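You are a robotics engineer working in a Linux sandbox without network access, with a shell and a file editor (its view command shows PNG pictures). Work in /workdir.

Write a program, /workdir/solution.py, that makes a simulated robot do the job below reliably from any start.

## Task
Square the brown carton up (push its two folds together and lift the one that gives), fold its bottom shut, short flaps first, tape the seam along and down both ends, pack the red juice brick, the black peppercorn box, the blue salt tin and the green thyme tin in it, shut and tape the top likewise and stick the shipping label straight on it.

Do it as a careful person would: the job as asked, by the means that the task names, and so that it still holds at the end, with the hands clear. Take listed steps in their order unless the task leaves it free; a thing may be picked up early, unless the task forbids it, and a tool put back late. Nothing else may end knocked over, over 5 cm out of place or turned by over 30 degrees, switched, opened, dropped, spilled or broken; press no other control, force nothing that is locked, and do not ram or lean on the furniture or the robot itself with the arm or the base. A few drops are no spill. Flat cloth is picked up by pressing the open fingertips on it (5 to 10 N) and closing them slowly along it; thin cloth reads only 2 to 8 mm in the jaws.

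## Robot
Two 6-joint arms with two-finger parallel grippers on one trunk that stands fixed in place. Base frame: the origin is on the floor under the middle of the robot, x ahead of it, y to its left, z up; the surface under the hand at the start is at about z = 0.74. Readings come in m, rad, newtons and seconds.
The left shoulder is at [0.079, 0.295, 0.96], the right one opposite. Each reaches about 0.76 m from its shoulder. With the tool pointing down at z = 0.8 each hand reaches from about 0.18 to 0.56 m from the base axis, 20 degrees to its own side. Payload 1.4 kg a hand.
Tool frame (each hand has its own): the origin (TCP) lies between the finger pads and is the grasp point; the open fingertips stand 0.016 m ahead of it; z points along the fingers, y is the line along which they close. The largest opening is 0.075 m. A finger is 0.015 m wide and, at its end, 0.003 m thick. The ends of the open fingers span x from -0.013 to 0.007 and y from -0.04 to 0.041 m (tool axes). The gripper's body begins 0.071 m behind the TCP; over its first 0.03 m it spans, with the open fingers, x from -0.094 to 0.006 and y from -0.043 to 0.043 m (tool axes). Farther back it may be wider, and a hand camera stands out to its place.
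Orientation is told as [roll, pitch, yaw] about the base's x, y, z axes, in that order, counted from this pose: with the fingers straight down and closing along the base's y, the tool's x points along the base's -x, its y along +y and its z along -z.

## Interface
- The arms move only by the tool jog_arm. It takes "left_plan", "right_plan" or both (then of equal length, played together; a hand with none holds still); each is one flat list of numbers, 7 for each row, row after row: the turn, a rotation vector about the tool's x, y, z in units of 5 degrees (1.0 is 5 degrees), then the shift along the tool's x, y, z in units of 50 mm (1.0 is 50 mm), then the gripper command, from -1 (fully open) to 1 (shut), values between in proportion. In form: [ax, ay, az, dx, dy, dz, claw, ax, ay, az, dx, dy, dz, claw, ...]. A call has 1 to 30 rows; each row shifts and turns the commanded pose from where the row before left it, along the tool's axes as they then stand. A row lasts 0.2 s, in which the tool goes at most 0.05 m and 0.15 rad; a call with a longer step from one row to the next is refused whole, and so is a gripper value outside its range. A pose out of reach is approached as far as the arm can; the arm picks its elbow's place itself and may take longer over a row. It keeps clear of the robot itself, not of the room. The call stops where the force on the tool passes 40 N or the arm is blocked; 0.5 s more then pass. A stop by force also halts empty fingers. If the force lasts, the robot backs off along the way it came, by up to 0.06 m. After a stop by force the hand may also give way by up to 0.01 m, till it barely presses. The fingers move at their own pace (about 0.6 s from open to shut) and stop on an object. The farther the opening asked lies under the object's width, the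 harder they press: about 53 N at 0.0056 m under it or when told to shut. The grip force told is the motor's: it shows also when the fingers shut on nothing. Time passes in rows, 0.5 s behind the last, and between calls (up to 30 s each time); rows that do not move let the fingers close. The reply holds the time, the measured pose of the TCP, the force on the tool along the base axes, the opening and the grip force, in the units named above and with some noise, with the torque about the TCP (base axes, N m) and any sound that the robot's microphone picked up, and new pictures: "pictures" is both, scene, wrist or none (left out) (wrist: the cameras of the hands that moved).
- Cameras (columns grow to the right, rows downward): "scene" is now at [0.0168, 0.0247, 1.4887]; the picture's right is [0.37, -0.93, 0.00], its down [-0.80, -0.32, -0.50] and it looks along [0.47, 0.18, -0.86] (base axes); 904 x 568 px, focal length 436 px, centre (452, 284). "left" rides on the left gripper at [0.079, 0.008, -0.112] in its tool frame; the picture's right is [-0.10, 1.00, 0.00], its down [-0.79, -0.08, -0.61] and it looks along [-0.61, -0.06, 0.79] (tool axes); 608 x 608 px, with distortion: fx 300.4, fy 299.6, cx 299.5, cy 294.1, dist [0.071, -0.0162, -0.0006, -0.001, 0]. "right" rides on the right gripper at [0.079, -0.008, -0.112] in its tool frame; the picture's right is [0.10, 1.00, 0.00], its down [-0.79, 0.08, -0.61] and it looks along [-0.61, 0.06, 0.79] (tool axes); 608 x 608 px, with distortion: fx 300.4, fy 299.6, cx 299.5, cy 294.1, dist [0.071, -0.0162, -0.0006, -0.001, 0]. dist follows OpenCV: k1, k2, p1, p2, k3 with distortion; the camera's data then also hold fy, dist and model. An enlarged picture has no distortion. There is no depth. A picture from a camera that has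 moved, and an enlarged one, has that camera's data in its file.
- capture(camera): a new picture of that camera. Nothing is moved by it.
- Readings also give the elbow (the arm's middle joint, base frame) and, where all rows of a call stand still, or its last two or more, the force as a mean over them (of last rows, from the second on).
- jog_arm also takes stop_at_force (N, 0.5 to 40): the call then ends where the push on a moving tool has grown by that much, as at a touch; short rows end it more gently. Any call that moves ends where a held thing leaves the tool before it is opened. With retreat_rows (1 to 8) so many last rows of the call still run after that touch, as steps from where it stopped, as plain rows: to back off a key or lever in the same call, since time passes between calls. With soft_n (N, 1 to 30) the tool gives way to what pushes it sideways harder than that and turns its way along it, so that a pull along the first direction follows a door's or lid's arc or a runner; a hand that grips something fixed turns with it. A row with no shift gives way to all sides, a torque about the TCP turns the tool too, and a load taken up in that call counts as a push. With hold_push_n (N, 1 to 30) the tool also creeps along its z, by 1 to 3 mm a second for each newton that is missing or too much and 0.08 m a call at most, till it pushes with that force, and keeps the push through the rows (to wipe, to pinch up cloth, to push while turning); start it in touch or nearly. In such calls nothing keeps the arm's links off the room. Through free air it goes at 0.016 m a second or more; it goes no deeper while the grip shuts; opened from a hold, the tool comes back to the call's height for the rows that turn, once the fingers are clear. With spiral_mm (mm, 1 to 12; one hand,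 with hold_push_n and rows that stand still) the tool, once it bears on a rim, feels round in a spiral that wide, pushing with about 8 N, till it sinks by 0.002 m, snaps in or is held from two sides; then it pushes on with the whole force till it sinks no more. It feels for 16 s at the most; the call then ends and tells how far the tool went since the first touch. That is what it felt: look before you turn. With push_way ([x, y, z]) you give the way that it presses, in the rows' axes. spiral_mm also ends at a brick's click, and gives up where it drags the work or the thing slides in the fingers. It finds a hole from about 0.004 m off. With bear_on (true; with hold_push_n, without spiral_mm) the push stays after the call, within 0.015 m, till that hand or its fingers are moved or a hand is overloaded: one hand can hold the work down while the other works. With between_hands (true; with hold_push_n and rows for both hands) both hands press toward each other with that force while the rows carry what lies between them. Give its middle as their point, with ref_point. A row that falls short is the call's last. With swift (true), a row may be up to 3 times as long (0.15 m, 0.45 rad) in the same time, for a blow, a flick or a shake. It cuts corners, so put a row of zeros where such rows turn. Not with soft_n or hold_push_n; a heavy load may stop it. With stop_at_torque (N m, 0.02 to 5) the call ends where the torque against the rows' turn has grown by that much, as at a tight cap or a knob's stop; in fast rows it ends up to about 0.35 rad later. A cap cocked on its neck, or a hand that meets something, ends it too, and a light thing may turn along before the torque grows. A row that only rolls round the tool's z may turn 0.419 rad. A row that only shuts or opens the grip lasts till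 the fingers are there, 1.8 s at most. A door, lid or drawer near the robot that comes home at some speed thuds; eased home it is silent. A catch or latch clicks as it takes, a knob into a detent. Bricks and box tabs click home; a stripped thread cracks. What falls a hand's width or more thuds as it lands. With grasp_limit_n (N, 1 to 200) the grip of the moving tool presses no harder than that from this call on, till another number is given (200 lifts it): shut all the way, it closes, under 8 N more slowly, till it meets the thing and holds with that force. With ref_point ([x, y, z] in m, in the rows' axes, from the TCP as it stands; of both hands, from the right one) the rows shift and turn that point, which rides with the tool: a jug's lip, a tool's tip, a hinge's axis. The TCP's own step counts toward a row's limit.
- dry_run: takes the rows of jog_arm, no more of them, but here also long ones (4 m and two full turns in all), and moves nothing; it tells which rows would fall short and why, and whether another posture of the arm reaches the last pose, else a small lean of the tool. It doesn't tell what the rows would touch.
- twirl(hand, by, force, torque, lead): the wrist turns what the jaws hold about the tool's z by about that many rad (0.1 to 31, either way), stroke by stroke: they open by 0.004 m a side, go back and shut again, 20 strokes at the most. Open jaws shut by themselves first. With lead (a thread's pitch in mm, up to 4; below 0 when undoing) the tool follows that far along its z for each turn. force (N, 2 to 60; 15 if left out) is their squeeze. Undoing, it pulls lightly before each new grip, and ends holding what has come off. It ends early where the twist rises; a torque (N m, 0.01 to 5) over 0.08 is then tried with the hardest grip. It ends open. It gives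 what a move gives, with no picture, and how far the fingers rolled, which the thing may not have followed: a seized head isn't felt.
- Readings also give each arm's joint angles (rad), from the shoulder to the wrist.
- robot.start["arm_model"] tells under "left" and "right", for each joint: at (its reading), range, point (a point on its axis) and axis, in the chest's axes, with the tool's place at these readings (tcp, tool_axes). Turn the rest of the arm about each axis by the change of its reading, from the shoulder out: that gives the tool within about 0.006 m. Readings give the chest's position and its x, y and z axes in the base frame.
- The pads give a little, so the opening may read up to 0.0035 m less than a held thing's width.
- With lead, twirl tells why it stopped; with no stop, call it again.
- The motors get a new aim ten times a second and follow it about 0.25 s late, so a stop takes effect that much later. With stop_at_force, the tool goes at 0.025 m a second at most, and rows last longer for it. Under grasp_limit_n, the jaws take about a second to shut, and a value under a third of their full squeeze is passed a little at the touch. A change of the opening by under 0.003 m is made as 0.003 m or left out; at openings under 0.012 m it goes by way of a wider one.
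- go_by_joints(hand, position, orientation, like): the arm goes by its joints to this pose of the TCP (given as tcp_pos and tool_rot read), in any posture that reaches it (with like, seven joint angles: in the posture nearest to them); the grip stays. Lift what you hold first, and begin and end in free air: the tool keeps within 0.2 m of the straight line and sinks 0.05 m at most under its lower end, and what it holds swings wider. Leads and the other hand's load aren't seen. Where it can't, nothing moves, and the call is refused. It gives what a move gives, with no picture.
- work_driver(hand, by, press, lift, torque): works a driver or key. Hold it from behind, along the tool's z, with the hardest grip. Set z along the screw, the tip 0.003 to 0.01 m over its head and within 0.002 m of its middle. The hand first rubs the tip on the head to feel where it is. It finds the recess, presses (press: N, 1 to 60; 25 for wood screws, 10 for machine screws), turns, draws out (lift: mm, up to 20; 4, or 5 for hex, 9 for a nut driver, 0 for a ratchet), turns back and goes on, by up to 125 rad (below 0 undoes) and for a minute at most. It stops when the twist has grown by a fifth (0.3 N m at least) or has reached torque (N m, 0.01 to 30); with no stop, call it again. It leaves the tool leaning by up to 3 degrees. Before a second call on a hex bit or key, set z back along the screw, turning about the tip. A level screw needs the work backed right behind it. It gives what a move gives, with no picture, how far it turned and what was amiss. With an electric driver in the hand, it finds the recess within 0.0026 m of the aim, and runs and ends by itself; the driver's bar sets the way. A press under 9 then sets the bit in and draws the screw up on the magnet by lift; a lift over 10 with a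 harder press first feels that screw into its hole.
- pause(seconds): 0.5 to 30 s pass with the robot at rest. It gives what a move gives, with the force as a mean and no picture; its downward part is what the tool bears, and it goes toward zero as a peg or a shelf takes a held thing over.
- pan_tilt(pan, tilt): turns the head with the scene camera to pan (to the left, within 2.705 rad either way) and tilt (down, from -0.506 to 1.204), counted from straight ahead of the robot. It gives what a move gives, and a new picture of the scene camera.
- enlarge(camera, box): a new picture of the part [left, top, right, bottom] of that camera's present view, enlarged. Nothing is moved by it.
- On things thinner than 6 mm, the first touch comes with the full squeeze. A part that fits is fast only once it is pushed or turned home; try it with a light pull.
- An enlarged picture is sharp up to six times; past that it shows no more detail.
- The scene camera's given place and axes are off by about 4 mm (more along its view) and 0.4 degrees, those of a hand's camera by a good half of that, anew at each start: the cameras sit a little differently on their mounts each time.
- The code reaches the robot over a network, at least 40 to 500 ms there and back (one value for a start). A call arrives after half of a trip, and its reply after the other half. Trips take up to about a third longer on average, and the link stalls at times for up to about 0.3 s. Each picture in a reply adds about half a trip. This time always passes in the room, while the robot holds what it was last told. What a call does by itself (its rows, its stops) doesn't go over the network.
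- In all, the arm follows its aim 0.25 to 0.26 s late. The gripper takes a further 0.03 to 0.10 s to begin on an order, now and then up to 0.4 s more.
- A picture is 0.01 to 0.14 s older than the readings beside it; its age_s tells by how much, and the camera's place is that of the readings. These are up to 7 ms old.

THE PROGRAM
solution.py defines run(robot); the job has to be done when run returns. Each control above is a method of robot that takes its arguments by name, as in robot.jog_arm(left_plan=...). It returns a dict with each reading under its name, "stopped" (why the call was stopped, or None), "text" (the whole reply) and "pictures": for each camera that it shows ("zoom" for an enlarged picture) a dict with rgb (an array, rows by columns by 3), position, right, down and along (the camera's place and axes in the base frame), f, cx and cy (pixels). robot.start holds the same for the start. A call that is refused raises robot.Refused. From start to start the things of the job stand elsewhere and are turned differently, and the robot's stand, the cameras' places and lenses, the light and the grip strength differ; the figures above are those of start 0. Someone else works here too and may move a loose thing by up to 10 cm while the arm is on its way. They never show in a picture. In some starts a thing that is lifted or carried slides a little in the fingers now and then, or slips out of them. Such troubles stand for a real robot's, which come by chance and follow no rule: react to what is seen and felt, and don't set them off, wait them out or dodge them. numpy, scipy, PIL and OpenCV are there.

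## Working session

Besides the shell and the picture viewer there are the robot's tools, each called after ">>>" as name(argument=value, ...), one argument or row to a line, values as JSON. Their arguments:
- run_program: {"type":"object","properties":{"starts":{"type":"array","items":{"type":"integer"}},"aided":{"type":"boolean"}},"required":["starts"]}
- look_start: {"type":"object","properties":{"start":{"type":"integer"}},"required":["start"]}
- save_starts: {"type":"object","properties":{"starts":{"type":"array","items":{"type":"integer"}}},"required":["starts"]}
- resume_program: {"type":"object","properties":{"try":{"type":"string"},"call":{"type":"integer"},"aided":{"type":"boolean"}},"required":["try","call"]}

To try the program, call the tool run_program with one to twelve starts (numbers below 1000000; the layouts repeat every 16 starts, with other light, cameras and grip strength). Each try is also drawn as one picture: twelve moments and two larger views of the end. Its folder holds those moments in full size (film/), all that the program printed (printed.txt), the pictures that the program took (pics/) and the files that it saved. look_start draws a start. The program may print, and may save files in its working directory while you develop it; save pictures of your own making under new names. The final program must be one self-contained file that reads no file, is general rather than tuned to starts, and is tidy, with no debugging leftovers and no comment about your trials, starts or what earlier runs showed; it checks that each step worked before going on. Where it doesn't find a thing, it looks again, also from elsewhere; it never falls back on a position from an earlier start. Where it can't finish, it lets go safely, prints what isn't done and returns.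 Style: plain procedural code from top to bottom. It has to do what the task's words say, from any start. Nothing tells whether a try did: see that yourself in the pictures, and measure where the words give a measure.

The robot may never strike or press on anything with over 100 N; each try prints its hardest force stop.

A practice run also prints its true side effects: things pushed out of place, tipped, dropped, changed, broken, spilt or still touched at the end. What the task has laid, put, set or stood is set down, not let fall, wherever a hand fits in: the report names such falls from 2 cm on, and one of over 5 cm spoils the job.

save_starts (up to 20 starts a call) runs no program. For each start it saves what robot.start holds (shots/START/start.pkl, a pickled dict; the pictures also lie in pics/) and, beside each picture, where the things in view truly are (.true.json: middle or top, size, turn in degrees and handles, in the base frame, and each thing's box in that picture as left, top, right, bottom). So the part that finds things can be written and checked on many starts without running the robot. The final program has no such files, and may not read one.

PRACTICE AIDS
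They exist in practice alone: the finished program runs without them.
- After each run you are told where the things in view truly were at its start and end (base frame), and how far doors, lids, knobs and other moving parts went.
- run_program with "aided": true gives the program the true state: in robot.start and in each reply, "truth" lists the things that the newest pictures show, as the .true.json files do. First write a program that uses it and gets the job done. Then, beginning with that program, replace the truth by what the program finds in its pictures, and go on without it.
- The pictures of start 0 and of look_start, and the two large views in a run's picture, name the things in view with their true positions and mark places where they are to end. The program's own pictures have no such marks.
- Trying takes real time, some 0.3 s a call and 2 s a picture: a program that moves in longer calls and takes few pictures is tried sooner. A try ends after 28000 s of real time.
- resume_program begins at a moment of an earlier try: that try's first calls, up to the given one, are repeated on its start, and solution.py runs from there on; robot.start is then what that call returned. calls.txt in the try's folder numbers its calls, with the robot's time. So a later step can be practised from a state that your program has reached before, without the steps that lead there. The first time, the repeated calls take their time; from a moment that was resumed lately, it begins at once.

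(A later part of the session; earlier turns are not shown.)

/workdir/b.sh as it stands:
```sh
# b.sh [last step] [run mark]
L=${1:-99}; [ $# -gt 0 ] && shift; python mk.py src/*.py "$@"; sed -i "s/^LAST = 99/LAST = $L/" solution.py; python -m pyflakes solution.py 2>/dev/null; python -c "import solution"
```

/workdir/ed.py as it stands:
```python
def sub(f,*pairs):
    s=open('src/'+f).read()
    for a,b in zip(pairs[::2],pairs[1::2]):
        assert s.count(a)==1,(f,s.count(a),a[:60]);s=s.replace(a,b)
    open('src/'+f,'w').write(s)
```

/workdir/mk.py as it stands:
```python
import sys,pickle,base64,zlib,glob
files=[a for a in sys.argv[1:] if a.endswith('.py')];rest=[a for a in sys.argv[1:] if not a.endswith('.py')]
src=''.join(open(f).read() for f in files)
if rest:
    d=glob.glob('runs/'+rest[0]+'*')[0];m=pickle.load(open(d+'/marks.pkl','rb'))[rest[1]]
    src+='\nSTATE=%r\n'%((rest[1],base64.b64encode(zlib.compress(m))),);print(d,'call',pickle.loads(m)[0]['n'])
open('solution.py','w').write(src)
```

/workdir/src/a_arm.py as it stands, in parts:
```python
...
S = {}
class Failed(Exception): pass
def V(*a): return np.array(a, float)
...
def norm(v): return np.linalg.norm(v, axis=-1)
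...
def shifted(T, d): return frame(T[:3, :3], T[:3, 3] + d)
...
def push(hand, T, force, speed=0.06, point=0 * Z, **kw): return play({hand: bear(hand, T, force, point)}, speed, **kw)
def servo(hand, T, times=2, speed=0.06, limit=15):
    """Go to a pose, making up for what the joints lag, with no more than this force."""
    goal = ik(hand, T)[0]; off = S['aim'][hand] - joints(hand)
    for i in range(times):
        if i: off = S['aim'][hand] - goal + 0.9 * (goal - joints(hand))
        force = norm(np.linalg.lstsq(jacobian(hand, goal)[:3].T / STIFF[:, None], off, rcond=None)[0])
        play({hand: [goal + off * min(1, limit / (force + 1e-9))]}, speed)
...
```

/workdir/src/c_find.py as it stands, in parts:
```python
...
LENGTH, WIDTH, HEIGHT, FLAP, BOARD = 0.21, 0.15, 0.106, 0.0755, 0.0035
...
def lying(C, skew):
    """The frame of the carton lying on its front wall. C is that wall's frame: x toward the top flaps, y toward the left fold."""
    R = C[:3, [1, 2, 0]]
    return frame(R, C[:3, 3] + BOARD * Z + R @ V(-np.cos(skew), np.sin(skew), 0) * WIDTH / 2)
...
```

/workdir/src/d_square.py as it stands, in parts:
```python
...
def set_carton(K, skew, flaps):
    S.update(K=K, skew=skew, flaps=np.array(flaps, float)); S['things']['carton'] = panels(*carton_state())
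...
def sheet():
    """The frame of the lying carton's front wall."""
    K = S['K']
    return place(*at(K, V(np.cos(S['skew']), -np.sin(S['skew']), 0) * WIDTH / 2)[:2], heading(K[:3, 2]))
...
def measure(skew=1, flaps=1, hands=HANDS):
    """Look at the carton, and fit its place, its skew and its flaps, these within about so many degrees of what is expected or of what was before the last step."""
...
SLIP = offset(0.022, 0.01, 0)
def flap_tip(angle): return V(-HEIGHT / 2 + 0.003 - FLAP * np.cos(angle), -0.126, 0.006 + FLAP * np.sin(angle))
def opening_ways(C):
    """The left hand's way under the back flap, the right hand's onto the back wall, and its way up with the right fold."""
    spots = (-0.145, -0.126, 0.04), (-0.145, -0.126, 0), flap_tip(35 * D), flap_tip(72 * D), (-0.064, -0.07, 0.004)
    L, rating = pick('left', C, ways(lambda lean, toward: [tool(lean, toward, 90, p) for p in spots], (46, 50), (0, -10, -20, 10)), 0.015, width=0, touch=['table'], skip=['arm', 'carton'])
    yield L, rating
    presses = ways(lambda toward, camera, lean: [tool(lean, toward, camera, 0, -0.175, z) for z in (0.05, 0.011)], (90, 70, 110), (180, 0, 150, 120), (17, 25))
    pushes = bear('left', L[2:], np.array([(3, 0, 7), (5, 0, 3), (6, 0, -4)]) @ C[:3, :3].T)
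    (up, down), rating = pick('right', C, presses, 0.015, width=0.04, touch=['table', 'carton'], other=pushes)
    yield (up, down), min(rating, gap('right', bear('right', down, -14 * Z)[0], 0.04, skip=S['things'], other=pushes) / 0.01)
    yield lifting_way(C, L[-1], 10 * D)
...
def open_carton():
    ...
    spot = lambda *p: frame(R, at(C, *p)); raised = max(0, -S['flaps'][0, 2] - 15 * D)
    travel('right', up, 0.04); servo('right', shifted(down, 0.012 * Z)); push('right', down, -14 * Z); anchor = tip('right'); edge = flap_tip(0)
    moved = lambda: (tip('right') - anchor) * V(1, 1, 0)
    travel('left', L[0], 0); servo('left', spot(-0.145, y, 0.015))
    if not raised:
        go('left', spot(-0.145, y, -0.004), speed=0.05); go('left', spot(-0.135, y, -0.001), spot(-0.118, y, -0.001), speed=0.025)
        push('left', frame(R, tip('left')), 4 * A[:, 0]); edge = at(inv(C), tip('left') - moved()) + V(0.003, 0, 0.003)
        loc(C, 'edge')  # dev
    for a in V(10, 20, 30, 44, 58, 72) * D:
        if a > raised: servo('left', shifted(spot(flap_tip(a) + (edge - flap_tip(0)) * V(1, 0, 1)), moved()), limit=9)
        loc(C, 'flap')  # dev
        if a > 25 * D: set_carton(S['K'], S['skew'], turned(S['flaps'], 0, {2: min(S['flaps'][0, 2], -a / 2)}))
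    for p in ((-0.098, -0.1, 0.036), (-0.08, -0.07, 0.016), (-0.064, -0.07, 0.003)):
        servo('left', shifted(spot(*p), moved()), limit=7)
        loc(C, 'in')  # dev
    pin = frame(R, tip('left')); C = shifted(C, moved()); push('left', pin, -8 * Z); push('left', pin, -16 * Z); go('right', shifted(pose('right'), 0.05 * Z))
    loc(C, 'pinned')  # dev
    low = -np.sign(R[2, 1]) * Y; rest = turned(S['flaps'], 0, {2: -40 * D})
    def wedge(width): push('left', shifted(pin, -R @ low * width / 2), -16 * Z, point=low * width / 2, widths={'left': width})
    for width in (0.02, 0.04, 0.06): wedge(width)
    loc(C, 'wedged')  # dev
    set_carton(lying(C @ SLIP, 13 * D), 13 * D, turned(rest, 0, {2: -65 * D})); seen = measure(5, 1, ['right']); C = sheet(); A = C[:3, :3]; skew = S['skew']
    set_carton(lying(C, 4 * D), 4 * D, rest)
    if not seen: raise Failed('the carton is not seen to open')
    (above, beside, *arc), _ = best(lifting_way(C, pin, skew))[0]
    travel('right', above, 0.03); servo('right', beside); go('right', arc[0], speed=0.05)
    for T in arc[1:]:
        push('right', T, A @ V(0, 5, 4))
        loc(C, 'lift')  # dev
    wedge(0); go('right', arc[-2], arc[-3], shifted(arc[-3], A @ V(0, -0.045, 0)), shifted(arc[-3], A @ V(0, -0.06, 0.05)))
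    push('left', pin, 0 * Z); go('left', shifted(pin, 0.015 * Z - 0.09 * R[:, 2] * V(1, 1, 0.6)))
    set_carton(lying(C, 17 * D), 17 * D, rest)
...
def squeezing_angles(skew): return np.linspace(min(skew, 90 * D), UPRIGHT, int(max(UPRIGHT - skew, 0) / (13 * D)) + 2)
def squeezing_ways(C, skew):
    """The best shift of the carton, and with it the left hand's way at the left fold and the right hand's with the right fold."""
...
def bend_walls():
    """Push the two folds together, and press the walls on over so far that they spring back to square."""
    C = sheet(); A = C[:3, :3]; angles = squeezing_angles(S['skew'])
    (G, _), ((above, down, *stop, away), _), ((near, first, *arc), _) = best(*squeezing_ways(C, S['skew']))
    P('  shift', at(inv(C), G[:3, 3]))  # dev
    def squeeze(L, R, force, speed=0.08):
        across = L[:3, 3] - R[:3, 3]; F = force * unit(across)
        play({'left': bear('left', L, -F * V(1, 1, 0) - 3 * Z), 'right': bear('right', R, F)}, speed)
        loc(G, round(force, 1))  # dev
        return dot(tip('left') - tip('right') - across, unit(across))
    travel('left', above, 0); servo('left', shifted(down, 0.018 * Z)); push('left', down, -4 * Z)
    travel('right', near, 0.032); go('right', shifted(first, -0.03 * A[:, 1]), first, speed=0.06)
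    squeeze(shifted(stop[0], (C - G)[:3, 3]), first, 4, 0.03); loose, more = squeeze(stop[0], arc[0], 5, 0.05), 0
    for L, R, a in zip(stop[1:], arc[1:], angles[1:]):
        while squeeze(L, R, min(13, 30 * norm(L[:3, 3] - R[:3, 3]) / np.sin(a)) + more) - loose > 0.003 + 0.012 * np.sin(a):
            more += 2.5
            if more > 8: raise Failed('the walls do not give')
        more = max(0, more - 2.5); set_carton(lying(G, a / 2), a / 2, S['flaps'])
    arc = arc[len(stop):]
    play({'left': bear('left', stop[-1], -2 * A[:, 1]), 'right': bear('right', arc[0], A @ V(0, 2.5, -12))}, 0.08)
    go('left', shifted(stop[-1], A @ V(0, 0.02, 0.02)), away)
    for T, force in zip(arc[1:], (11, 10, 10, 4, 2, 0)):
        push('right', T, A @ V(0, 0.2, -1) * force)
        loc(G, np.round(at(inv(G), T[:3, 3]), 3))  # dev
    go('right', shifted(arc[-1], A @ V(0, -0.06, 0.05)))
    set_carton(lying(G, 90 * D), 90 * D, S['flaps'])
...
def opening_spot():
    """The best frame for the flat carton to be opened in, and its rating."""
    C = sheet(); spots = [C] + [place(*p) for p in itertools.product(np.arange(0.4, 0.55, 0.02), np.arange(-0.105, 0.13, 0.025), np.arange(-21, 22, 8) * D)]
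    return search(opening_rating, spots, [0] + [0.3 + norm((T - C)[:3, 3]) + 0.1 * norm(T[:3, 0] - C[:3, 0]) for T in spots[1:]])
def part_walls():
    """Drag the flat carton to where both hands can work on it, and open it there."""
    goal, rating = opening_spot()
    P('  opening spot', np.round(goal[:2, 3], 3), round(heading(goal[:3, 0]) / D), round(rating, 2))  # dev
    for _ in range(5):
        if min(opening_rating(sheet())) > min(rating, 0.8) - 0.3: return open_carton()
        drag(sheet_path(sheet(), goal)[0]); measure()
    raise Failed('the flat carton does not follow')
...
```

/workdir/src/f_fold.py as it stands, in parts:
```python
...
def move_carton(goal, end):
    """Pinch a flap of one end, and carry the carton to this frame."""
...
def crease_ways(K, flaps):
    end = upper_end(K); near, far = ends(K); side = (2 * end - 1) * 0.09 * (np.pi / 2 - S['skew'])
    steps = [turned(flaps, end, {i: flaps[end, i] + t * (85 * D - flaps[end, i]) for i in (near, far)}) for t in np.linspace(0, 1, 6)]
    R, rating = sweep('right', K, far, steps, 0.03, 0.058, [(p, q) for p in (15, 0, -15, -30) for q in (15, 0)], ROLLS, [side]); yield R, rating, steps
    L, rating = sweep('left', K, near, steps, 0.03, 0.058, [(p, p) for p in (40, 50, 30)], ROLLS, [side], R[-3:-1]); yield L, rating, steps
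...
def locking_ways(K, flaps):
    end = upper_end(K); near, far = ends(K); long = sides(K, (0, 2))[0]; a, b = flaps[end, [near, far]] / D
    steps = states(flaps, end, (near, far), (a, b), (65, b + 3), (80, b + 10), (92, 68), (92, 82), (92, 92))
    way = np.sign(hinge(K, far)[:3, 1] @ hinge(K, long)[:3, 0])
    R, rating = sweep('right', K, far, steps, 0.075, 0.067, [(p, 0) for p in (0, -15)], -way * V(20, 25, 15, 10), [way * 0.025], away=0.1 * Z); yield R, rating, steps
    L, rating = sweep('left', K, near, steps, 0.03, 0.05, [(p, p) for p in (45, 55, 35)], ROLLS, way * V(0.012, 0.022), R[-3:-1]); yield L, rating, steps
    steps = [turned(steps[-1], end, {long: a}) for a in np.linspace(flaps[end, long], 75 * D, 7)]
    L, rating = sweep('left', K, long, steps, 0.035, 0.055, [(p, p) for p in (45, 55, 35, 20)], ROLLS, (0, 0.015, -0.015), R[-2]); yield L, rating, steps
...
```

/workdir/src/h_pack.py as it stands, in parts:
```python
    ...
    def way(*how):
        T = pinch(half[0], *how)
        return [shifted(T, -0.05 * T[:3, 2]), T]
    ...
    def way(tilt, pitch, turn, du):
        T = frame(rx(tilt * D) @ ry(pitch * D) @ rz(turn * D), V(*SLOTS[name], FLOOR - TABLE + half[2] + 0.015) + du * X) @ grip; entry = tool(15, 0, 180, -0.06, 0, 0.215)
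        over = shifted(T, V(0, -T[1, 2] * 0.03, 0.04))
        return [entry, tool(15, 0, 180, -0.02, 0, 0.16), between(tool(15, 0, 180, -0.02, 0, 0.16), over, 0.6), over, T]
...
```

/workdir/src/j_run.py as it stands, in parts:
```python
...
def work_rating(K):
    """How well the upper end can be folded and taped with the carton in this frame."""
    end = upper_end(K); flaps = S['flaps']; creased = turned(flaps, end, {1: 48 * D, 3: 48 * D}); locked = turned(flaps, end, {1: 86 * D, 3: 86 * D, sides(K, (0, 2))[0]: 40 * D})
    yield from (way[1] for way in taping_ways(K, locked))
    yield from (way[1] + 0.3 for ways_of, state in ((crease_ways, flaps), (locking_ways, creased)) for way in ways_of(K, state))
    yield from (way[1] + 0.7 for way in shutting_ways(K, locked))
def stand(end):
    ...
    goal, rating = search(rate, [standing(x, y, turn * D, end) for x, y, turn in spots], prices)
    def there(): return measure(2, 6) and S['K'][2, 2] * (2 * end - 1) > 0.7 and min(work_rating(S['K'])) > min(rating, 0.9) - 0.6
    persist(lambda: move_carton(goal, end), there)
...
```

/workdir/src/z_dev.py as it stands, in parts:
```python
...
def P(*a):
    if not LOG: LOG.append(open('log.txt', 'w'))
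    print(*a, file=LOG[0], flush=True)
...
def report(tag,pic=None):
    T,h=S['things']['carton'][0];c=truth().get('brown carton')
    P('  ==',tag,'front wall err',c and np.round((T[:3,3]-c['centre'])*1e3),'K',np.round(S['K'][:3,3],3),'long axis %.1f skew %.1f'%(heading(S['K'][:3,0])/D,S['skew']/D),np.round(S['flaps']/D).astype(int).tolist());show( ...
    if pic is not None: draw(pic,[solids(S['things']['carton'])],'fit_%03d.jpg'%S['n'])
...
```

```bash
cd /workdir; cat > e1.py <<'E'
from ed import sub
sub('d_square.py',
"def flap_tip(angle): return V(-HEIGHT / 2 + 0.003 - FLAP * np.cos(angle), -0.126, 0.006 + FLAP * np.sin(angle))",
"""def flap_tip(angle):
    \"\"\"Where the fingertip is, on the flat carton, that holds the back flap up at this angle.\"\"\"
    r = FLAP - np.interp(angle, V(8, 30) * D, (0, 0.013))
    return V(-HEIGHT / 2 + 0.003 - r * np.cos(angle), -0.126, 0.006 + r * np.sin(angle))""",
"""        if a > raised: servo('left', shifted(spot(flap_tip(a) + (edge - flap_tip(0)) * V(1, 0, 1)), moved()), limit=9)""",
"""        if a > raised: servo('left', shifted(spot(flap_tip(a) + (edge - flap_tip(0)) * V(1, 0, 1)), moved()), limit=10)""",
"V(10, 20, 30, 44, 58, 72) * D:", "V(10, 20, 30, 44, 57, 68) * D:",
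"flap_tip(35 * D), flap_tip(72 * D)", "flap_tip(35 * D), flap_tip(68 * D)",
"""    set_carton(lying(C, 4 * D), 4 * D, rest)
    if not seen: raise Failed('the carton is not seen to open')
""",
"""    if not seen or skew < 8 * D: wedge(0); push('left', pin, 0 * Z); raise Failed('the carton is not seen to open')
    set_carton(lying(C, 4 * D), 4 * D, rest)
""")
sub('j_run.py',
"""    def there(): return measure(2, 6) and S['K'][2, 2] * (2 * end - 1) > 0.7 and min(work_rating(S['K'])) > min(rating, 0.9) - 0.6""",
"""    def there(): return measure(4, 6) and S['K'][2, 2] * (2 * end - 1) > 0.7 and norm((S['K'] - goal)[:3, 3]) < 0.02 and norm((S['K'] - goal)[:3, 0]) < 7 * D""",
"""    yield from (way[1] + 0.3 for ways_of, state in ((crease_ways, flaps), (locking_ways, creased)) for way in ways_of(K, state))""",
"""    yield from (way[1] + 0.3 for way in [*crease_ways(K, flaps), *itertools.islice(locking_ways(K, creased), 2)])""")
E
python e1.py; sh b.sh
```

```text
(no output)
```

```bash
cd /workdir; cat > e1.py <<'E'
from ed import sub
sub('d_square.py',
"""    C = sheet(); A = C[:3, :3]; angles = squeezing_angles(S['skew'])
""",
"""    if min(r for _, r in squeezing_ways(sheet(), S['skew'])) < 0: move_carton(lying(S['opening'], S['skew']), 0); measure(6, 6)
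    C = sheet(); A = C[:3, :3]; angles = squeezing_angles(S['skew'])
""",
"""    goal, rating = opening_spot()
    P('  opening spot'""",
"""    goal, rating = opening_spot(); S['opening'] = goal
    P('  opening spot'""")
E
python e1.py; sh b.sh
```

```text
(no output)
```

>>> run_program(
  starts=[22,16,19,23,17,26],
  aided=true,
)

```text
start 22: the program ran to its end; ended at 435 s after 274 calls; force stops 0; side effects: none; picture: runs/087_start22/film.png
truly, at the start (base frame, m): red juice brick middle [0.398, 0.269, 0.758], turned 2.0 degrees; brown carton inside top [0.458, 0.1, 0.818], turned -90.0 degrees; black peppercorn box middle [0.41, 0.37, 0.755], turned 0.0 degrees; blue salt tin middle [0.594, 0.443, 0.76], turned -133.0 degrees; green thyme tin middle [0.488, 0.39, 0.759], turned -179.0 degrees; shipping label middle [0.65, 0.3, 0.815], turned -90.0 degrees; brown carton back bottom flap middle [0.414, -0.05, 0.751], turned to 0.0 degrees (shut 90.0, open 0.0); brown carton right bottom flap middle [0.418, -0.08, 0.744], turned to -0.0 degrees (shut 90.0, open 0.0); brown carton front bottom flap middle [0.414, 0.1, 0.742], turned to 0.0 degrees (shut 90.0, open 0.0); brown carton left bottom flap middle [0.418, 0.13, 0.748], turned to 0.0 degrees (shut 90.0, open 0.0); brown carton back wall middle [0.505, -0.05, 0.751], turned to 178.0 degrees (shut 90.0, open 0.0); brown carton left wall middle [0.505, 0.13, 0.748], turned to 2.0 degrees (shut 90.0, open 0.0); brown carton back top flap middle [0.596, -0.05, 0.751], turned to 0.0 degrees (shut 90.0, open 0.0); brown carton front top flap middle [0.596, 0.1, 0.742], turned to 0.0 degrees (shut 90.0, open 0.0); brown carton left top flap middle [0.592, 0.13, 0.748],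 turned to 0.0 degrees (shut 90.0, open 0.0); red tape gun middle [0.554, -0.281, 0.769], turned 10.0 degrees
truly, at the end (base frame, m): brown carton middle [0.546, 0.089, 0.742], turned -104.0 degrees; red juice brick middle [0.398, 0.269, 0.758], turned 2.0 degrees; brown carton inside top [0.5, 0.101, 0.819], turned -104.0 degrees; black peppercorn box middle [0.41, 0.37, 0.755], turned 0.0 degrees; blue salt tin middle [0.594, 0.443, 0.76], turned -133.0 degrees; green thyme tin middle [0.488, 0.39, 0.759], turned -179.0 degrees; shipping label middle [0.65, 0.3, 0.815], turned -90.0 degrees; red tape gun middle [0.363, -0.251, 0.769], turned -61.0 degrees; purple shallot pot middle [0.4, -0.47, 0.76], turned 90.0 degrees; green chives pot middle [0.4, -0.545, 0.76], turned 90.0 degrees; blue thyme pot middle [0.475, -0.47, 0.76], turned 90.0 degrees
truly, parts that move: brown carton back bottom flap turns from 90 (shut) to 0 (open) degrees: 0 at the start, -72 to 0.5 on the way, -39.5 at the end; brown carton right bottom flap turns from 90 (shut) to 0 (open) degrees: -0 at the start, -0.1 to -0 on the way, 0 at the end; brown carton front bottom flap turns from 90 (shut) to 0 (open) degrees: 0 at the start, -0.1 to 0.7 on the way, -0 at the end; brown carton left bottom flap turns from 90 (shut) to 0 (open) degrees: 0 at the start, -1.2 to 0.5 on the way, 0.4 at the end; brown carton back wall turns from 90 (shut) to 0 (open) degrees: 178 at the start, 175.4 to 178 on the way, 178 at the end; brown carton left wall turns from 90 (shut) to 0 (open) degrees: 2 at the start, 2 to 4.6 on the way, 2 at the end; brown carton back top flap turns from 90 (shut) to 0 (open) degrees: 0 at the start, 0 to 0 on the way, 0 at the end; brown carton front top flap turns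 from 90 (shut) to 0 (open) degrees: 0 at the start, 0 to 0.4 on the way, 0.4 at the end
Stopped, as the carton is not seen to open. Not done: squaring the carton up, standing it bottom up, folding the bottom, taping the bottom, turning the carton over, packing, folding the top, taping the top, sticking the label on, putting the gun back.

start 16: the program ran to its end; ended at 542 s after 323 calls; force stops 0; side effects: none; picture: runs/087_start16/film.png
truly, at the start (base frame, m): brown carton middle [0.449, -0.025, 0.742], turned -124.0 degrees; red juice brick middle [0.367, 0.168, 0.758], turned -97.0 degrees; brown carton inside top [0.41, 0.001, 0.818], turned -124.0 degrees; black peppercorn box middle [0.488, 0.368, 0.755], turned 29.0 degrees; blue salt tin middle [0.378, 0.344, 0.76], turned 135.0 degrees; green thyme tin middle [0.45, 0.18, 0.759], turned -50.0 degrees; shipping label middle [0.592, 0.208, 0.815], turned -95.0 degrees; brown carton back bottom flap middle [0.289, -0.098, 0.751], turned to 0.0 degrees (shut 90.0, open 0.0); brown carton right bottom flap middle [0.276, -0.125, 0.744], turned to -0.0 degrees (shut 90.0, open 0.0); brown carton front bottom flap middle [0.373, 0.026, 0.742], turned to 0.0 degrees (shut 90.0, open 0.0); brown carton left bottom flap middle [0.394, 0.049, 0.748], turned to 0.0 degrees (shut 90.0, open 0.0); brown carton back wall middle [0.365, -0.149, 0.751], turned to 178.0 degrees (shut 90.0, open 0.0); brown carton left wall middle [0.466, 0.0, 0.748], turned to 2.0 degrees (shut 90.0, open 0.0); brown carton back top flap middle [0.441, -0.2, 0.751], turned to 0.0 degrees (shut 90.0, open 0.0); brown carton front top flap middle [0.525, -0.076, 0.742], turned to 0.0 degrees (shut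 90.0, open 0.0); brown carton left top flap middle [0.538, -0.049, 0.748], turned to 0.0 degrees (shut 90.0, open 0.0)
truly, at the end (base frame, m): brown carton middle [0.481, -0.03, 0.742], turned -95.0 degrees; red juice brick middle [0.367, 0.168, 0.758], turned -97.0 degrees; brown carton inside top [0.434, -0.026, 0.819], turned -95.0 degrees; black peppercorn box middle [0.488, 0.368, 0.755], turned 29.0 degrees; blue salt tin middle [0.378, 0.344, 0.76], turned 135.0 degrees; green thyme tin middle [0.45, 0.18, 0.759], turned -50.0 degrees; shipping label middle [0.592, 0.208, 0.815], turned -95.0 degrees; red tape gun middle [0.257, -0.482, 0.769], turned 27.0 degrees; purple shallot pot middle [0.3, -0.57, 0.76], turned 90.0 degrees; blue thyme pot middle [0.375, -0.57, 0.76], turned 90.0 degrees; brown carton right bottom flap middle [0.378, -0.201, 0.744], turned to 0.0 degrees (shut 90.0, open 0.0); brown carton back bottom flap middle [0.377, -0.171, 0.757], turned to -8.9 degrees (shut 90.0, open 0.0)
truly, parts that move: brown carton back bottom flap turns from 90 (shut) to 0 (open) degrees: 0 at the start, -58.6 to 0.5 on the way, -8.9 at the end; brown carton right bottom flap turns from 90 (shut) to 0 (open) degrees: -0 at the start, -0.1 to 0.5 on the way, 0 at the end; brown carton front bottom flap turns from 90 (shut) to 0 (open) degrees: 0 at the start, -0.1 to 0.6 on the way, -0.1 at the end; brown carton left bottom flap turns from 90 (shut) to 0 (open) degrees: 0 at the start, -0.2 to 0.5 on the way, 0.4 at the end; brown carton back wall turns from 90 (shut) to 0 (open) degrees: 178 at the start, 178 to 178 on the way, 178 at the end; brown carton left wall turns from 90 (shut) to 0 (open) degrees: 2 at the start, 2 to 2 on the way, 2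 at the end; brown carton back top flap turns from 90 (shut) to 0 (open) degrees: 0 at the start, 0 to 0.5 on the way, 0.5 at the end; brown carton front top flap turns from 90 (shut) to 0 (open) degrees: 0 at the start, -0.2 to 0 on the way, 0 at the end
Stopped, as the flat carton does not follow. Not done: squaring the carton up, standing it bottom up, folding the bottom, taping the bottom, turning the carton over, packing, folding the top, taping the top, sticking the label on, putting the gun back.

start 19: the program ran to its end; ended at 509 s after 322 calls; force stops 0; side effects: none; picture: runs/087_start19/film.png
truly, at the start (base frame, m): brown carton middle [0.394, -0.03, 0.742], turned 7.0 degrees; red juice brick middle [0.422, 0.218, 0.758], turned 29.0 degrees; brown carton inside top [0.399, -0.077, 0.818], turned 7.0 degrees; black peppercorn box middle [0.312, 0.229, 0.755], turned -145.0 degrees; blue salt tin middle [0.492, 0.33, 0.76], turned -139.0 degrees; green thyme tin middle [0.337, 0.319, 0.759], turned -91.0 degrees; shipping label middle [0.535, 0.188, 0.815], turned -89.0 degrees; brown carton left wall middle [0.364, -0.034, 0.748], turned to 2.0 degrees (shut 90.0, open 0.0); brown carton left bottom flap middle [0.374, -0.121, 0.748], turned to 0.0 degrees (shut 90.0, open 0.0); brown carton left top flap middle [0.354, 0.053, 0.748], turned to 0.0 degrees (shut 90.0, open 0.0); brown carton front bottom flap middle [0.404, -0.121, 0.742], turned to 0.0 degrees (shut 90.0, open 0.0); brown carton front top flap middle [0.383, 0.06, 0.742], turned to 0.0 degrees (shut 90.0, open 0.0); label feeder middle [0.561, 0.189, 0.777], turned -89.0 degrees; brown carton back wall middle [0.543, -0.013, 0.751], turned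 to 178.0 degrees (shut 90.0, open 0.0); brown carton back bottom flap middle [0.553, -0.104, 0.751], turned to 0.0 degrees (shut 90.0, open 0.0); red tape gun middle [0.455, -0.279, 0.769], turned 5.0 degrees
truly, at the end (base frame, m): brown carton middle [0.291, -0.157, 0.869], turned 23.0 degrees; red juice brick middle [0.422, 0.218, 0.758], turned 29.0 degrees; brown carton inside top [0.26, -0.087, 0.916], turned 23.0 degrees; black peppercorn box middle [0.312, 0.229, 0.755], turned -145.0 degrees; blue salt tin middle [0.492, 0.33, 0.76], turned -139.0 degrees; green thyme tin middle [0.337, 0.319, 0.759], turned -91.0 degrees; shipping label middle [0.535, 0.188, 0.815], turned -89.0 degrees; brown carton front bottom flap middle [0.291, -0.158, 0.96], turned to -1.3 degrees (shut 90.0, open 0.0); brown carton left bottom flap middle [0.188, -0.122, 0.956], turned to 1.1 degrees (shut 90.0, open 0.0); brown carton right bottom flap middle [0.383, -0.039, 0.956], turned to 1.5 degrees (shut 90.0, open 0.0); red tape gun middle [0.26, -0.477, 0.769], turned 27.0 degrees; brown carton left wall middle [0.187, -0.122, 0.869], turned to 70.0 degrees (shut 90.0, open 0.0); brown carton back bottom flap middle [0.273, 0.015, 0.954], turned to -33.7 degrees (shut 90.0, open 0.0); brown carton front top flap middle [0.291, -0.158, 0.778], turned to -0.5 degrees (shut 90.0, open 0.0); purple shallot pot middle [0.3, -0.57, 0.76], turned 90.0 degrees
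truly, parts that move: brown carton left wall turns from 90 (shut) to 0 (open) degrees: 2 at the start, 2 to 135 on the way, 70 at the end; brown carton left bottom flap turns from 90 (shut) to 0 (open) degrees: 0 at the start, 0 to 8.1 on the way, 1.1 at the end; brown carton left top flap turns from 90 (shut) to 0 (open) degrees: 0 at the start, -1 to 0.4 on the way, -1 at the end; brown carton front bottom flap turns from 90 (shut) to 0 (open) degrees: 0 at the start, -3.6 to 0.5 on the way, -1.3 at the end; brown carton front top flap turns from 90 (shut) to 0 (open) degrees: 0 at the start, -0.5 to 4.9 on the way, -0.5 at the end; brown carton back wall turns from 90 (shut) to 0 (open) degrees: 178 at the start, 45 to 178 on the way, 110 at the end; brown carton back bottom flap turns from 90 (shut) to 0 (open) degrees: 0 at the start, -65.4 to 0.6 on the way, -33.7 at the end; brown carton back top flap turns from 90 (shut) to 0 (open) degrees: 0 at the start, -0.1 to 1.8 on the way, 1.5 at the end
Stopped, as the check after it failed. Not done: folding the bottom, taping the bottom, turning the carton over, packing, folding the top, taping the top, sticking the label on, putting the gun back.

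start 23: the program ran to its end; ended at 466 s after 295 calls; force stops 0; side effects: none; picture: runs/087_start23/film.png
truly, at the start (base frame, m): brown carton middle [0.391, -0.005, 0.742], turned -87.0 degrees; red juice brick middle [0.306, 0.318, 0.758], turned 68.0 degrees; brown carton inside top [0.344, -0.008, 0.818], turned -87.0 degrees; black peppercorn box middle [0.524, 0.302, 0.755], turned 74.0 degrees; blue salt tin middle [0.318, 0.199, 0.76], turned 167.0 degrees; green thyme tin middle [0.189, 0.181, 0.759], turned -144.0 degrees; shipping label middle [0.549, 0.151, 0.815], turned -92.0 degrees; brown carton left bottom flap middle [0.302, 0.021, 0.748], turned to 0.0 degrees (shut 90.0, open 0.0); brown carton front bottom flap middle [0.3, -0.01, 0.742], turned to 0.0 degrees (shut 90.0, open 0.0); brown carton left wall middle [0.39, 0.025, 0.748], turned to 2.0 degrees (shut 90.0, open 0.0); brown carton back bottom flap middle [0.307, -0.159, 0.751], turned to 0.0 degrees (shut 90.0, open 0.0); brown carton back wall middle [0.398, -0.155, 0.751], turned to 178.0 degrees (shut 90.0, open 0.0); brown carton left top flap middle [0.477, 0.029, 0.748], turned to 0.0 degrees (shut 90.0, open 0.0); brown carton front top flap middle [0.482, -0.001, 0.742], turned to 0.0 degrees (shut 90.0, open 0.0); brown carton back top flap middle [0.489, -0.151, 0.751], turned to 0.0 degrees (shut 90.0, open 0.0); label feeder middle [0.575, 0.15, 0.777], turned -92.0 degrees
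truly, at the end (base frame, m): brown carton middle [0.355, -0.141, 0.869], turned 23.0 degrees; red juice brick middle [0.306, 0.318, 0.758], turned 68.0 degrees; brown carton inside top [0.326, -0.07, 0.916], turned 23.0 degrees; black peppercorn box middle [0.524, 0.302, 0.755], turned 74.0 degrees; blue salt tin middle [0.318, 0.199, 0.76], turned 167.0 degrees; green thyme tin middle [0.189, 0.181, 0.759], turned -144.0 degrees; shipping label middle [0.549, 0.151, 0.815], turned -92.0 degrees; brown carton front bottom flap middle [0.356, -0.141, 0.96], turned to -1.3 degrees (shut 90.0, open 0.0); brown carton left bottom flap middle [0.263, -0.104, 0.956], turned to 1.3 degrees (shut 90.0, open 0.0); brown carton left wall middle [0.262, -0.104, 0.869], turned to 62.9 degrees (shut 90.0, open 0.0); red tape gun middle [0.194, -0.479, 0.769], turned 16.0 degrees; brown carton right bottom flap middle [0.458, -0.024, 0.956], turned to 1.4 degrees (shut 90.0, open 0.0); brown carton back bottom flap middle [0.357, 0.031, 0.954], turned to -32.8 degrees (shut 90.0, open 0.0); blue thyme pot middle [0.325, -0.57, 0.76], turned 90.0 degrees; purple shallot pot middle [0.25, -0.57, 0.76], turned 90.0 degrees
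truly, parts that move: brown carton left bottom flap turns from 90 (shut) to 0 (open) degrees: 0 at the start, 0 to 7.7 on the way, 1.3 at the end; brown carton front bottom flap turns from 90 (shut) to 0 (open) degrees: 0 at the start, -1.7 to 0.1 on the way, -1.3 at the end; brown carton left wall turns from 90 (shut) to 0 (open) degrees: 2 at the start, 2 to 135 on the way, 62.9 at the end; brown carton back bottom flap turns from 90 (shut) to 0 (open) degrees: 0 at the start, -59.4 to 0.5 on the way, -32.8 at the end; brown carton back wall turns from 90 (shut) to 0 (open) degrees: 178 at the start, 45 to 178 on the way, 117.1 at the end; brown carton left top flap turns from 90 (shut) to 0 (open) degrees: 0 at the start, -0.1 to 3.4 on the way, 1.2 at the end; brown carton front top flap turns from 90 (shut) to 0 (open) degrees: 0 at the start, 0 to 2.6 on the way, 1.2 at the end; brown carton back top flap turns from 90 (shut) to 0 (open) degrees: 0 at the start, -4.9 to 0.4 on the way, -0.9 at the end
Stopped, as the hands cannot reach that. Not done: folding the bottom, taping the bottom, turning the carton over, packing, folding the top, taping the top, sticking the label on, putting the gun back.

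start 17: the program ran to its end; ended at 584 s after 374 calls; force stops 0; side effects: none; picture: runs/087_start17/film.png
truly, at the start (base frame, m): brown carton middle [0.413, 0.04, 0.742], turned -105.0 degrees; red juice brick middle [0.348, 0.387, 0.758], turned 56.0 degrees; brown carton inside top [0.368, 0.053, 0.818], turned -105.0 degrees; black peppercorn box middle [0.453, 0.229, 0.755], turned -18.0 degrees; blue salt tin middle [0.536, 0.399, 0.76], turned -25.0 degrees; green thyme tin middle [0.343, 0.261, 0.759], turned 39.0 degrees; shipping label middle [0.557, 0.246, 0.815], turned -96.0 degrees; brown carton back bottom flap middle [0.286, -0.081, 0.751], turned to 0.0 degrees (shut 90.0, open 0.0); brown carton front bottom flap middle [0.325, 0.064, 0.742], turned to 0.0 degrees (shut 90.0, open 0.0); brown carton left bottom flap middle [0.337, 0.092, 0.748], turned to 0.0 degrees (shut 90.0, open 0.0); brown carton back wall middle [0.375, -0.104, 0.751], turned to 178.0 degrees (shut 90.0, open 0.0); brown carton left wall middle [0.421, 0.07, 0.748], turned to 2.0 degrees (shut 90.0, open 0.0); brown carton back top flap middle [0.463, -0.128, 0.751], turned to 0.0 degrees (shut 90.0, open 0.0); brown carton front top flap middle [0.502, 0.017, 0.742], turned to 0.0 degrees (shut 90.0, open 0.0); brown carton left top flap middle [0.506, 0.047, 0.748], turned to 0.0 degrees (shut 90.0, open 0.0); label feeder middle [0.583, 0.244, 0.777], turned -96.0 degrees
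truly, at the end (base frame, m): brown carton middle [0.297, -0.154, 0.869], turned 24.0 degrees; red juice brick middle [0.348, 0.387, 0.758], turned 56.0 degrees; brown carton inside top [0.265, -0.084, 0.916], turned 24.0 degrees; black peppercorn box middle [0.453, 0.229, 0.755], turned -18.0 degrees; blue salt tin middle [0.536, 0.399, 0.76], turned -25.0 degrees; green thyme tin middle [0.343, 0.261, 0.759], turned 39.0 degrees; shipping label middle [0.557, 0.246, 0.815], turned -96.0 degrees; brown carton front bottom flap middle [0.297, -0.155, 0.96], turned to -1.4 degrees (shut 90.0, open 0.0); brown carton left bottom flap middle [0.193, -0.121, 0.956], turned to 1.4 degrees (shut 90.0, open 0.0); red tape gun middle [0.258, -0.433, 0.769], turned 36.0 degrees; brown carton back bottom flap middle [0.274, 0.018, 0.954], turned to -34.2 degrees (shut 90.0, open 0.0); brown carton left wall middle [0.192, -0.121, 0.869], turned to 70.1 degrees (shut 90.0, open 0.0); brown carton right bottom flap middle [0.383, -0.035, 0.956], turned to 6.8 degrees (shut 90.0, open 0.0); purple shallot pot middle [0.3, -0.52, 0.76], turned 90.0 degrees; blue thyme pot middle [0.375, -0.52, 0.76], turned 90.0 degrees
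truly, parts that move: brown carton back bottom flap turns from 90 (shut) to 0 (open) degrees: 0 at the start, -61.8 to 0.5 on the way, -34.2 at the end; brown carton front bottom flap turns from 90 (shut) to 0 (open) degrees: 0 at the start, -1.5 to 0 on the way, -1.4 at the end; brown carton left bottom flap turns from 90 (shut) to 0 (open) degrees: 0 at the start, 0 to 8.4 on the way, 1.4 at the end; brown carton back wall turns from 90 (shut) to 0 (open) degrees: 178 at the start, 45 to 178 on the way, 109.9 at the end; brown carton left wall turns from 90 (shut) to 0 (open) degrees: 2 at the start, 2 to 135 on the way, 70.1 at the end; brown carton back top flap turns from 90 (shut) to 0 (open) degrees: 0 at the start, -0.3 to 0.7 on the way, 0.7 at the end; brown carton front top flap turns from 90 (shut) to 0 (open) degrees: 0 at the start, 0 to 1.2 on the way, 0.4 at the end; brown carton left top flap turns from 90 (shut) to 0 (open) degrees: 0 at the start, 0 to 0.4 on the way, 0.3 at the end
Stopped, as the check after it failed. Not done: folding the bottom, taping the bottom, turning the carton over, packing, folding the top, taping the top, sticking the label on, putting the gun back.

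start 26: the program ran to its end; ended at 515 s after 311 calls; force stops 0; side effects: none; picture: runs/087_start26/film.png
truly, at the start (base frame, m): brown carton middle [0.355, 0.0, 0.742], turned -90.0 degrees; red juice brick middle [0.311, 0.171, 0.758], turned 97.0 degrees; brown carton inside top [0.308, 0.0, 0.818], turned -90.0 degrees; black peppercorn box middle [0.47, 0.322, 0.755], turned 13.0 degrees; blue salt tin middle [0.259, 0.268, 0.76], turned -166.0 degrees; green thyme tin middle [0.357, 0.312, 0.759], turned 159.0 degrees; shipping label middle [0.5, 0.2, 0.815], turned -90.0 degrees; brown carton left bottom flap middle [0.268, 0.03, 0.748], turned to 0.0 degrees (shut 90.0, open 0.0); brown carton front bottom flap middle [0.264, 0.0, 0.742], turned to 0.0 degrees (shut 90.0, open 0.0); brown carton left wall middle [0.355, 0.03, 0.748], turned to 2.0 degrees (shut 90.0, open 0.0); brown carton back bottom flap middle [0.264, -0.15, 0.751], turned to 0.0 degrees (shut 90.0, open 0.0); brown carton back wall middle [0.355, -0.15, 0.751], turned to 178.0 degrees (shut 90.0, open 0.0); brown carton left top flap middle [0.442, 0.03, 0.748], turned to 0.0 degrees (shut 90.0, open 0.0); brown carton front top flap middle [0.446, 0.0, 0.742], turned to 0.0 degrees (shut 90.0, open 0.0); brown carton back top flap middle [0.446, -0.15, 0.751], turned to 0.0 degrees (shut 90.0, open 0.0); label feeder middle [0.526, 0.2, 0.777], turned -90.0 degrees
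truly, at the end (base frame, m): brown carton middle [0.482, -0.031, 0.742], turned -95.0 degrees; red juice brick middle [0.311, 0.171, 0.758], turned 97.0 degrees; brown carton inside top [0.435, -0.026, 0.819], turned -95.0 degrees; black peppercorn box middle [0.47, 0.322, 0.755], turned 13.0 degrees; blue salt tin middle [0.259, 0.268, 0.76], turned -166.0 degrees; green thyme tin middle [0.357, 0.312, 0.759], turned 159.0 degrees; shipping label middle [0.5, 0.2, 0.815], turned -90.0 degrees; red tape gun middle [0.204, -0.475, 0.769], turned 19.0 degrees; blue thyme pot middle [0.325, -0.57, 0.76], turned 90.0 degrees; purple shallot pot middle [0.25, -0.57, 0.76], turned 90.0 degrees
truly, parts that move: brown carton left bottom flap turns from 90 (shut) to 0 (open) degrees: 0 at the start, 0 to 0.4 on the way, 0.4 at the end; brown carton front bottom flap turns from 90 (shut) to 0 (open) degrees: 0 at the start, -0.1 to 0 on the way, -0 at the end; brown carton left wall turns from 90 (shut) to 0 (open) degrees: 2 at the start, 2 to 2 on the way, 2 at the end; brown carton back bottom flap turns from 90 (shut) to 0 (open) degrees: 0 at the start, 0 to 0.5 on the way, 0.4 at the end; brown carton back wall turns from 90 (shut) to 0 (open) degrees: 178 at the start, 178 to 178 on the way, 178 at the end; brown carton left top flap turns from 90 (shut) to 0 (open) degrees: 0 at the start, 0 to 0 on the way, 0 at the end; brown carton front top flap turns from 90 (shut) to 0 (open) degrees: 0 at the start, 0 to 0 on the way, 0 at the end; brown carton back top flap turns from 90 (shut) to 0 (open) degrees: 0 at the start, 0 to 0.5 on the way, 0.4 at the end
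Stopped, as the flat carton does not follow. Not done: squaring the carton up, standing it bottom up, folding the bottom, taping the bottom, turning the carton over, packing, folding the top, taping the top, sticking the label on, putting the gun back.
```

```bash
cd /workdir; cat > lg.sh <<'E'
# lg.sh run_start from-pattern [lines] [grep -v pattern]
grep -vE "${4:-^(#|      |  chose|  shares|sync|left_|  search)}" runs/$1/log.txt | sed -n "/$2/,\$p" | sed 's/  */ /g; s/np.float64//g; s/\[ /[/g; s/ \]/]/g' | cut -c1-170 | head -${3:-40}
E
for s in 22 16 26; do echo == $s; sh lg.sh 087_start$s 'BEGIN squaring' 200 | sed 's/^ T \([a-z]*\) .*) */\1 /; s/== measured/M/; s/front wall err//; s/\[\[.*//' | grep -v '^ T ' | tr '\n' '|' | cut -c1-1500; echo; done
```

```text
== 22
BEGIN squaring the carton up 107 166| M 0.98  [-1. -0. -0.] K [0.504 0.025 0.747] long axis 89.9 skew 2.4 |STEP part_walls 109 166| opening spot [0.5 0.095] 3 0.58|dragged | M 0.97  [-0. -0. -0.] K [0.502 0.025 0.747] long axis 92.9 skew 2.6 |dragged | M 0.97  [-1. 0. -0.] K [0.503 0.023 0.747] long axis 92.8 skew 2.7 |dragged | M 0.97  [-1. 0. -0.] K [0.503 0.022 0.747] long axis 92.8 skew 2.9 |dragged | M 0.97  [-1. 1. -0.] K [0.503 0.022 0.747] long axis 93.0 skew 3.0 |dragged | M 0.97  [-1. -0. -0.] K [0.503 0.021 0.748] long axis 92.8 skew 3.1 |TROUBLE the flat carton does not follow| M 0.97  [-1. -0. -0.] K [0.503 0.021 0.748] long axis 92.8 skew 3.1 |STEP part_walls 178 279| opening spot [0.5 0.096] 3 0.25|edge |flap bbf:-8|flap bbf:-12|flap bbf:-23|flap bbf:-53|flap bbf:-60|flap bbf:-68|in bbf:-36|in bbf:-34|in bbf:-42|!! stopped in row 3 (left hand): the arm was blocked; the commanded pose is now the measured one| ft [0.3, -0.3, -0.2] [0.3, -0.7, 0.3]|TROUBLE stopped in row 3 (left hand): the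 arm was blocked; the commanded pose is now the measured one|| M 0.95  [-0. -0. -0.] K [0.587 0.022 0.747] long axis 69.0 skew 2.4 |STEP part_walls 220 339| opening spot [0.48 0.095] -5 0.53|dragged bbf:-33| M 0.96  [-1. -0. -0.] K [0.476 0.021 0.747] long axis 85.5 skew 2.5 |flap bbf:-33|flap bbf:-33|flap bbf:-34|flap bbf:-48|flap bbf:-58|flap bbf:-64|in bbf:-48|in bbf:-43|in bbf:-40|pinned bbf:-38|wedged bbf:-72 lw:5 rw:5| M 0.82  [-1. -0. -0.] K [0.523 0.017 0.75] long axis 75

== 16
BEGIN squaring the carton up 107 170| M 0.91  None K [0.406 -0.086 0.746] long axis 55.0 skew 1.6 |STEP part_walls 109 170| opening spot [0.48 -0.055] 11 0.23|dragged | M 0.96  [0. 1. -0.] K [0.497 -0.128 0.746] long axis 102.8 skew 1.9 |dragged | M 0.95  [0. 1. -0.] K [0.499 -0.131 0.746] long axis 99.0 skew 1.9 |edge |flap bbf:-6|flap bbf:-14|flap bbf:-24|flap bbf:-59|flap bbf:-26|flap bbf:-26|in bbf:-16|in bbf:-11|in bbf:-10|pinned |wedged | M 0.71  [1. 2. -0.] K [0.527 -0.133 0.747] long axis 89.9 skew 2.7 |TROUBLE the carton is not seen to open| M 0.78  [-0. 2. -0.] K [0.519 -0.132 0.746] long axis 88.7 skew 2.2 |STEP part_walls 180 298| opening spot [0.48 -0.03] 3 0.82|dragged | M 0.79  [1. 1. -0.] K [0.49 -0.109 0.746] long axis 91.7 skew 2.2 |dragged | M 0.81  [-0. 1. -0.] K [0.488 -0.108 0.746] long axis 92.3 skew 2.2 |dragged | M 0.80  [-0. 1. -0.] K [0.486 -0.106 0.746] long axis 93.1 skew 2.2 |dragged | M 0.81  [0. 1. -0.] K [0.485 -0.106 0.746] long axis 93.1 skew 2.2 |dragged | M 0.81  [1. 1. -0.] K [0.485 -0.106 0.746] long axis 93.4 skew 2.2 |TROUBLE the flat carton does not follow| M 0.81  [1. 1. -0.] K [0.485 -0.105 0.746] long axis 93.4 skew 2.2 |STEP part_walls 250 418| opening spot [0.48 -0.03] -5 0.37|dragged | M 0.80  [-0. 1. -0.] K [0.481 -0.1 0.747] long axis 83.4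 skew 2.3 |dragged | M 0.81  [1. 1. -0.] K [0.476 -0.103 0.747] long axis 84.3 skew 2.4 |dragged | M 0.80  [-0. 2. -0.] K [0.476 -0.103 0.747] long axis 84.5 skew 2.4 |dragged | M 0.81  [-0. 

== 26
BEGIN squaring the carton up 111 169| M 0.97  [-1. 1. -0.] K [0.354 -0.074 0.746] long axis 90.1 skew 2.2 |STEP part_walls 113 169| opening spot [0.5 -0.08] -5 0.05|dragged | M 0.96  [-2. 1. -0.] K [0.499 -0.158 0.746] long axis 86.4 skew 2.2 |dragged | M 0.96  [-2. 1. -0.] K [0.494 -0.156 0.746] long axis 85.2 skew 2.3 |dragged | M 0.96  [-2. 1. -0.] K [0.494 -0.155 0.747] long axis 85.1 skew 2.4 |dragged | M 0.97  [-2. 1. -0.] K [0.494 -0.155 0.747] long axis 85.1 skew 2.4 |dragged | M 0.96  [-2. 1. -0.] K [0.493 -0.155 0.747] long axis 85.0 skew 2.4 |TROUBLE the flat carton does not follow| M 0.97  [-2. 1. -0.] K [0.493 -0.155 0.747] long axis 85.0 skew 2.4 |STEP part_walls 184 297| opening spot [0.48 -0.105] 3 -0.01|dragged | M 0.97  [-2. 1. -0.] K [0.488 -0.176 0.746] long axis 95.4 skew 2.2 |dragged | M 0.97  [-2. 2. -0.] K [0.489 -0.185 0.746] long axis 88.7 skew 2.2 |dragged | M 0.97  [-2. 1. -0.] K [0.486 -0.175 0.746] long axis 94.7 skew 2.1 |!! None| ft [-3.4, 17.8, 3.4] [-1.1, -0.6, 12.9]|TROUBLE out of reach|!! None| ft [0.4, -1.9, -2.1] [2.5, -0.2, 0.4]|TROUBLE out of reach| M 0.97  [-2. 1. -0.] K [0.486 -0.175 0.746] long axis 94.7 skew 2.1 |STEP part_walls 238 395| opening spot [0.48 -0.03] -5 0.53|dragged | M 0.97  [-2. 1. -0.] K [0.471 -0.109 0.747] long axis 84.3 skew 2.3 |dragged | M 0.97  [-2. 2. -0.] K [0.475 -0.104 0.747] long axis 85.3 skew 2.4 |dragged | M 0.97  [-1. 2. -0.] K [0.474 -0.104 0.747] long axis 85.2 skew 2.4 |dragged | M 0.97  [-2. 2. -0.
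```

```bash
cd /workdir; sh lg.sh 087_start17 'BEGIN standing' 24;  sh lg.sh 087_start23 'BEGIN standing' 14
```

```text
BEGIN standing it bottom up 307 484
STEP <lambda> 307 484
 move left [0.415 -0.045 0.869] 162 1.0
 T down ([0.377, -0.116, 0.869], -18.0, 90) bbf:-34 lw:82 rw:82
 == measured 0.86 front wall err [1. 0. -0.] K [0.411 -0.047 0.869] long axis 162.0 skew 82.1 [[2, -1, -34, 1], [1, -1, -1, 1]]
 T ([0.377, -0.116, 0.869], -18.0, 90) bbf:-34
MARK s4 321
BEGIN folding the bottom 321 505
STEP crease_short_flaps 321 505
 T fold ([0.364, -0.112, 0.869], -15.0, 90) bbf:-34 lbf:8 lw:80 rbf:10 rw:80
 T fold ([0.358, -0.144, 0.869], 6.0, 90) bbf:-34 lbf:6 lw:59 rbf:18 rw:59
 T fold ([0.317, -0.158, 0.869], 27.0, 90) bbf:-34 lw:64 rbf:7 rw:64
 T fold ([0.298, -0.157, 0.869], 25.0, 90) bbf:-34 lw:68 rbf:7 rw:68
 T fold ([0.288, -0.159, 0.869], 23.0, 90) bbf:-34 lw:68 rbf:7 rw:68
 T fold ([0.287, -0.155, 0.873], 23.0, 92) bbf:-34 lw:68 rbf:7 rw:68
 == measured 0.42 front wall err [88. 36. -0.] K [0.411 -0.047 0.869] long axis 162.0 skew 87.0 [[2, 48, -34, 48], [1, -1, -1, 1]]
 T ([0.296, -0.154, 0.869], 25.0, 90) bbf:-34 lw:70 rbf:7
STEP crease_short_flaps 338 530
 T fold ([0.296, -0.154, 0.869], 25.0, 90) bbf:-34 lw:70 rbf:7 rw:70
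 T fold ([0.296, -0.154, 0.869], 25.0, 90) bbf:-34 lw:70 rbf:7 rw:70
 T fold ([0.296, -0.154, 0.869], 25.0, 90) bbf:-34 lw:70 rbf:7 rw:70
 T fold ([0.296, -0.154, 0.869], 25.0, 90) bbf:-34 lw:70 rbf:7 rw:70
 T fold ([0.296, -0.154, 0.869], 25.0, 90) bbf:-34 lw:70 rbf:7 rw:70
 T fold ([0.296, -0.154, 0.869], 25.0, 90) bbf:-34 lw:70 rbf:7 rw:70
BEGIN standing it bottom up 251 401
STEP <lambda> 251 401
 move left [0.4 -0.025 0.869] 167 1.0
 T down ([0.367, -0.096, 0.869], -13.0, 90) bbf:-32 lw:80 rw:80
 == measured 0.77 front wall err [0. -1. -0.] K [0.396 -0.026 0.869] long axis 167.3 skew 80.2 [[0, -1, -32, 1], [1, -9, -1, 0]]
 T ([0.367, -0.096, 0.869], -13.0, 90) 
MARK s4 265
BEGIN folding the bottom 265 426
STEP crease_short_flaps 265 426
 T fold ([0.367, -0.093, 0.869], -11.0, 90) bbf:-32 lw:75 rbf:3 rw:75
 T fold ([0.367, -0.115, 0.869], 3.0, 90) bbf:-32 lbf:8 lw:68 rbf:10 rw:68
 T fold ([0.339, -0.136, 0.869], 22.0, 90) bbf:-34 lw:47 rbf:5 rw:47
 T fold ([0.323, -0.127, 0.869], 23.0, 90) bbf:-40 lbf:2 lw:35 rbf:4 rw:35
 T fold ([0.319, -0.124, 0.869], 24.0, 90) bbf:-47 lbf:3 lw:30 rbf:3 rw:30
```

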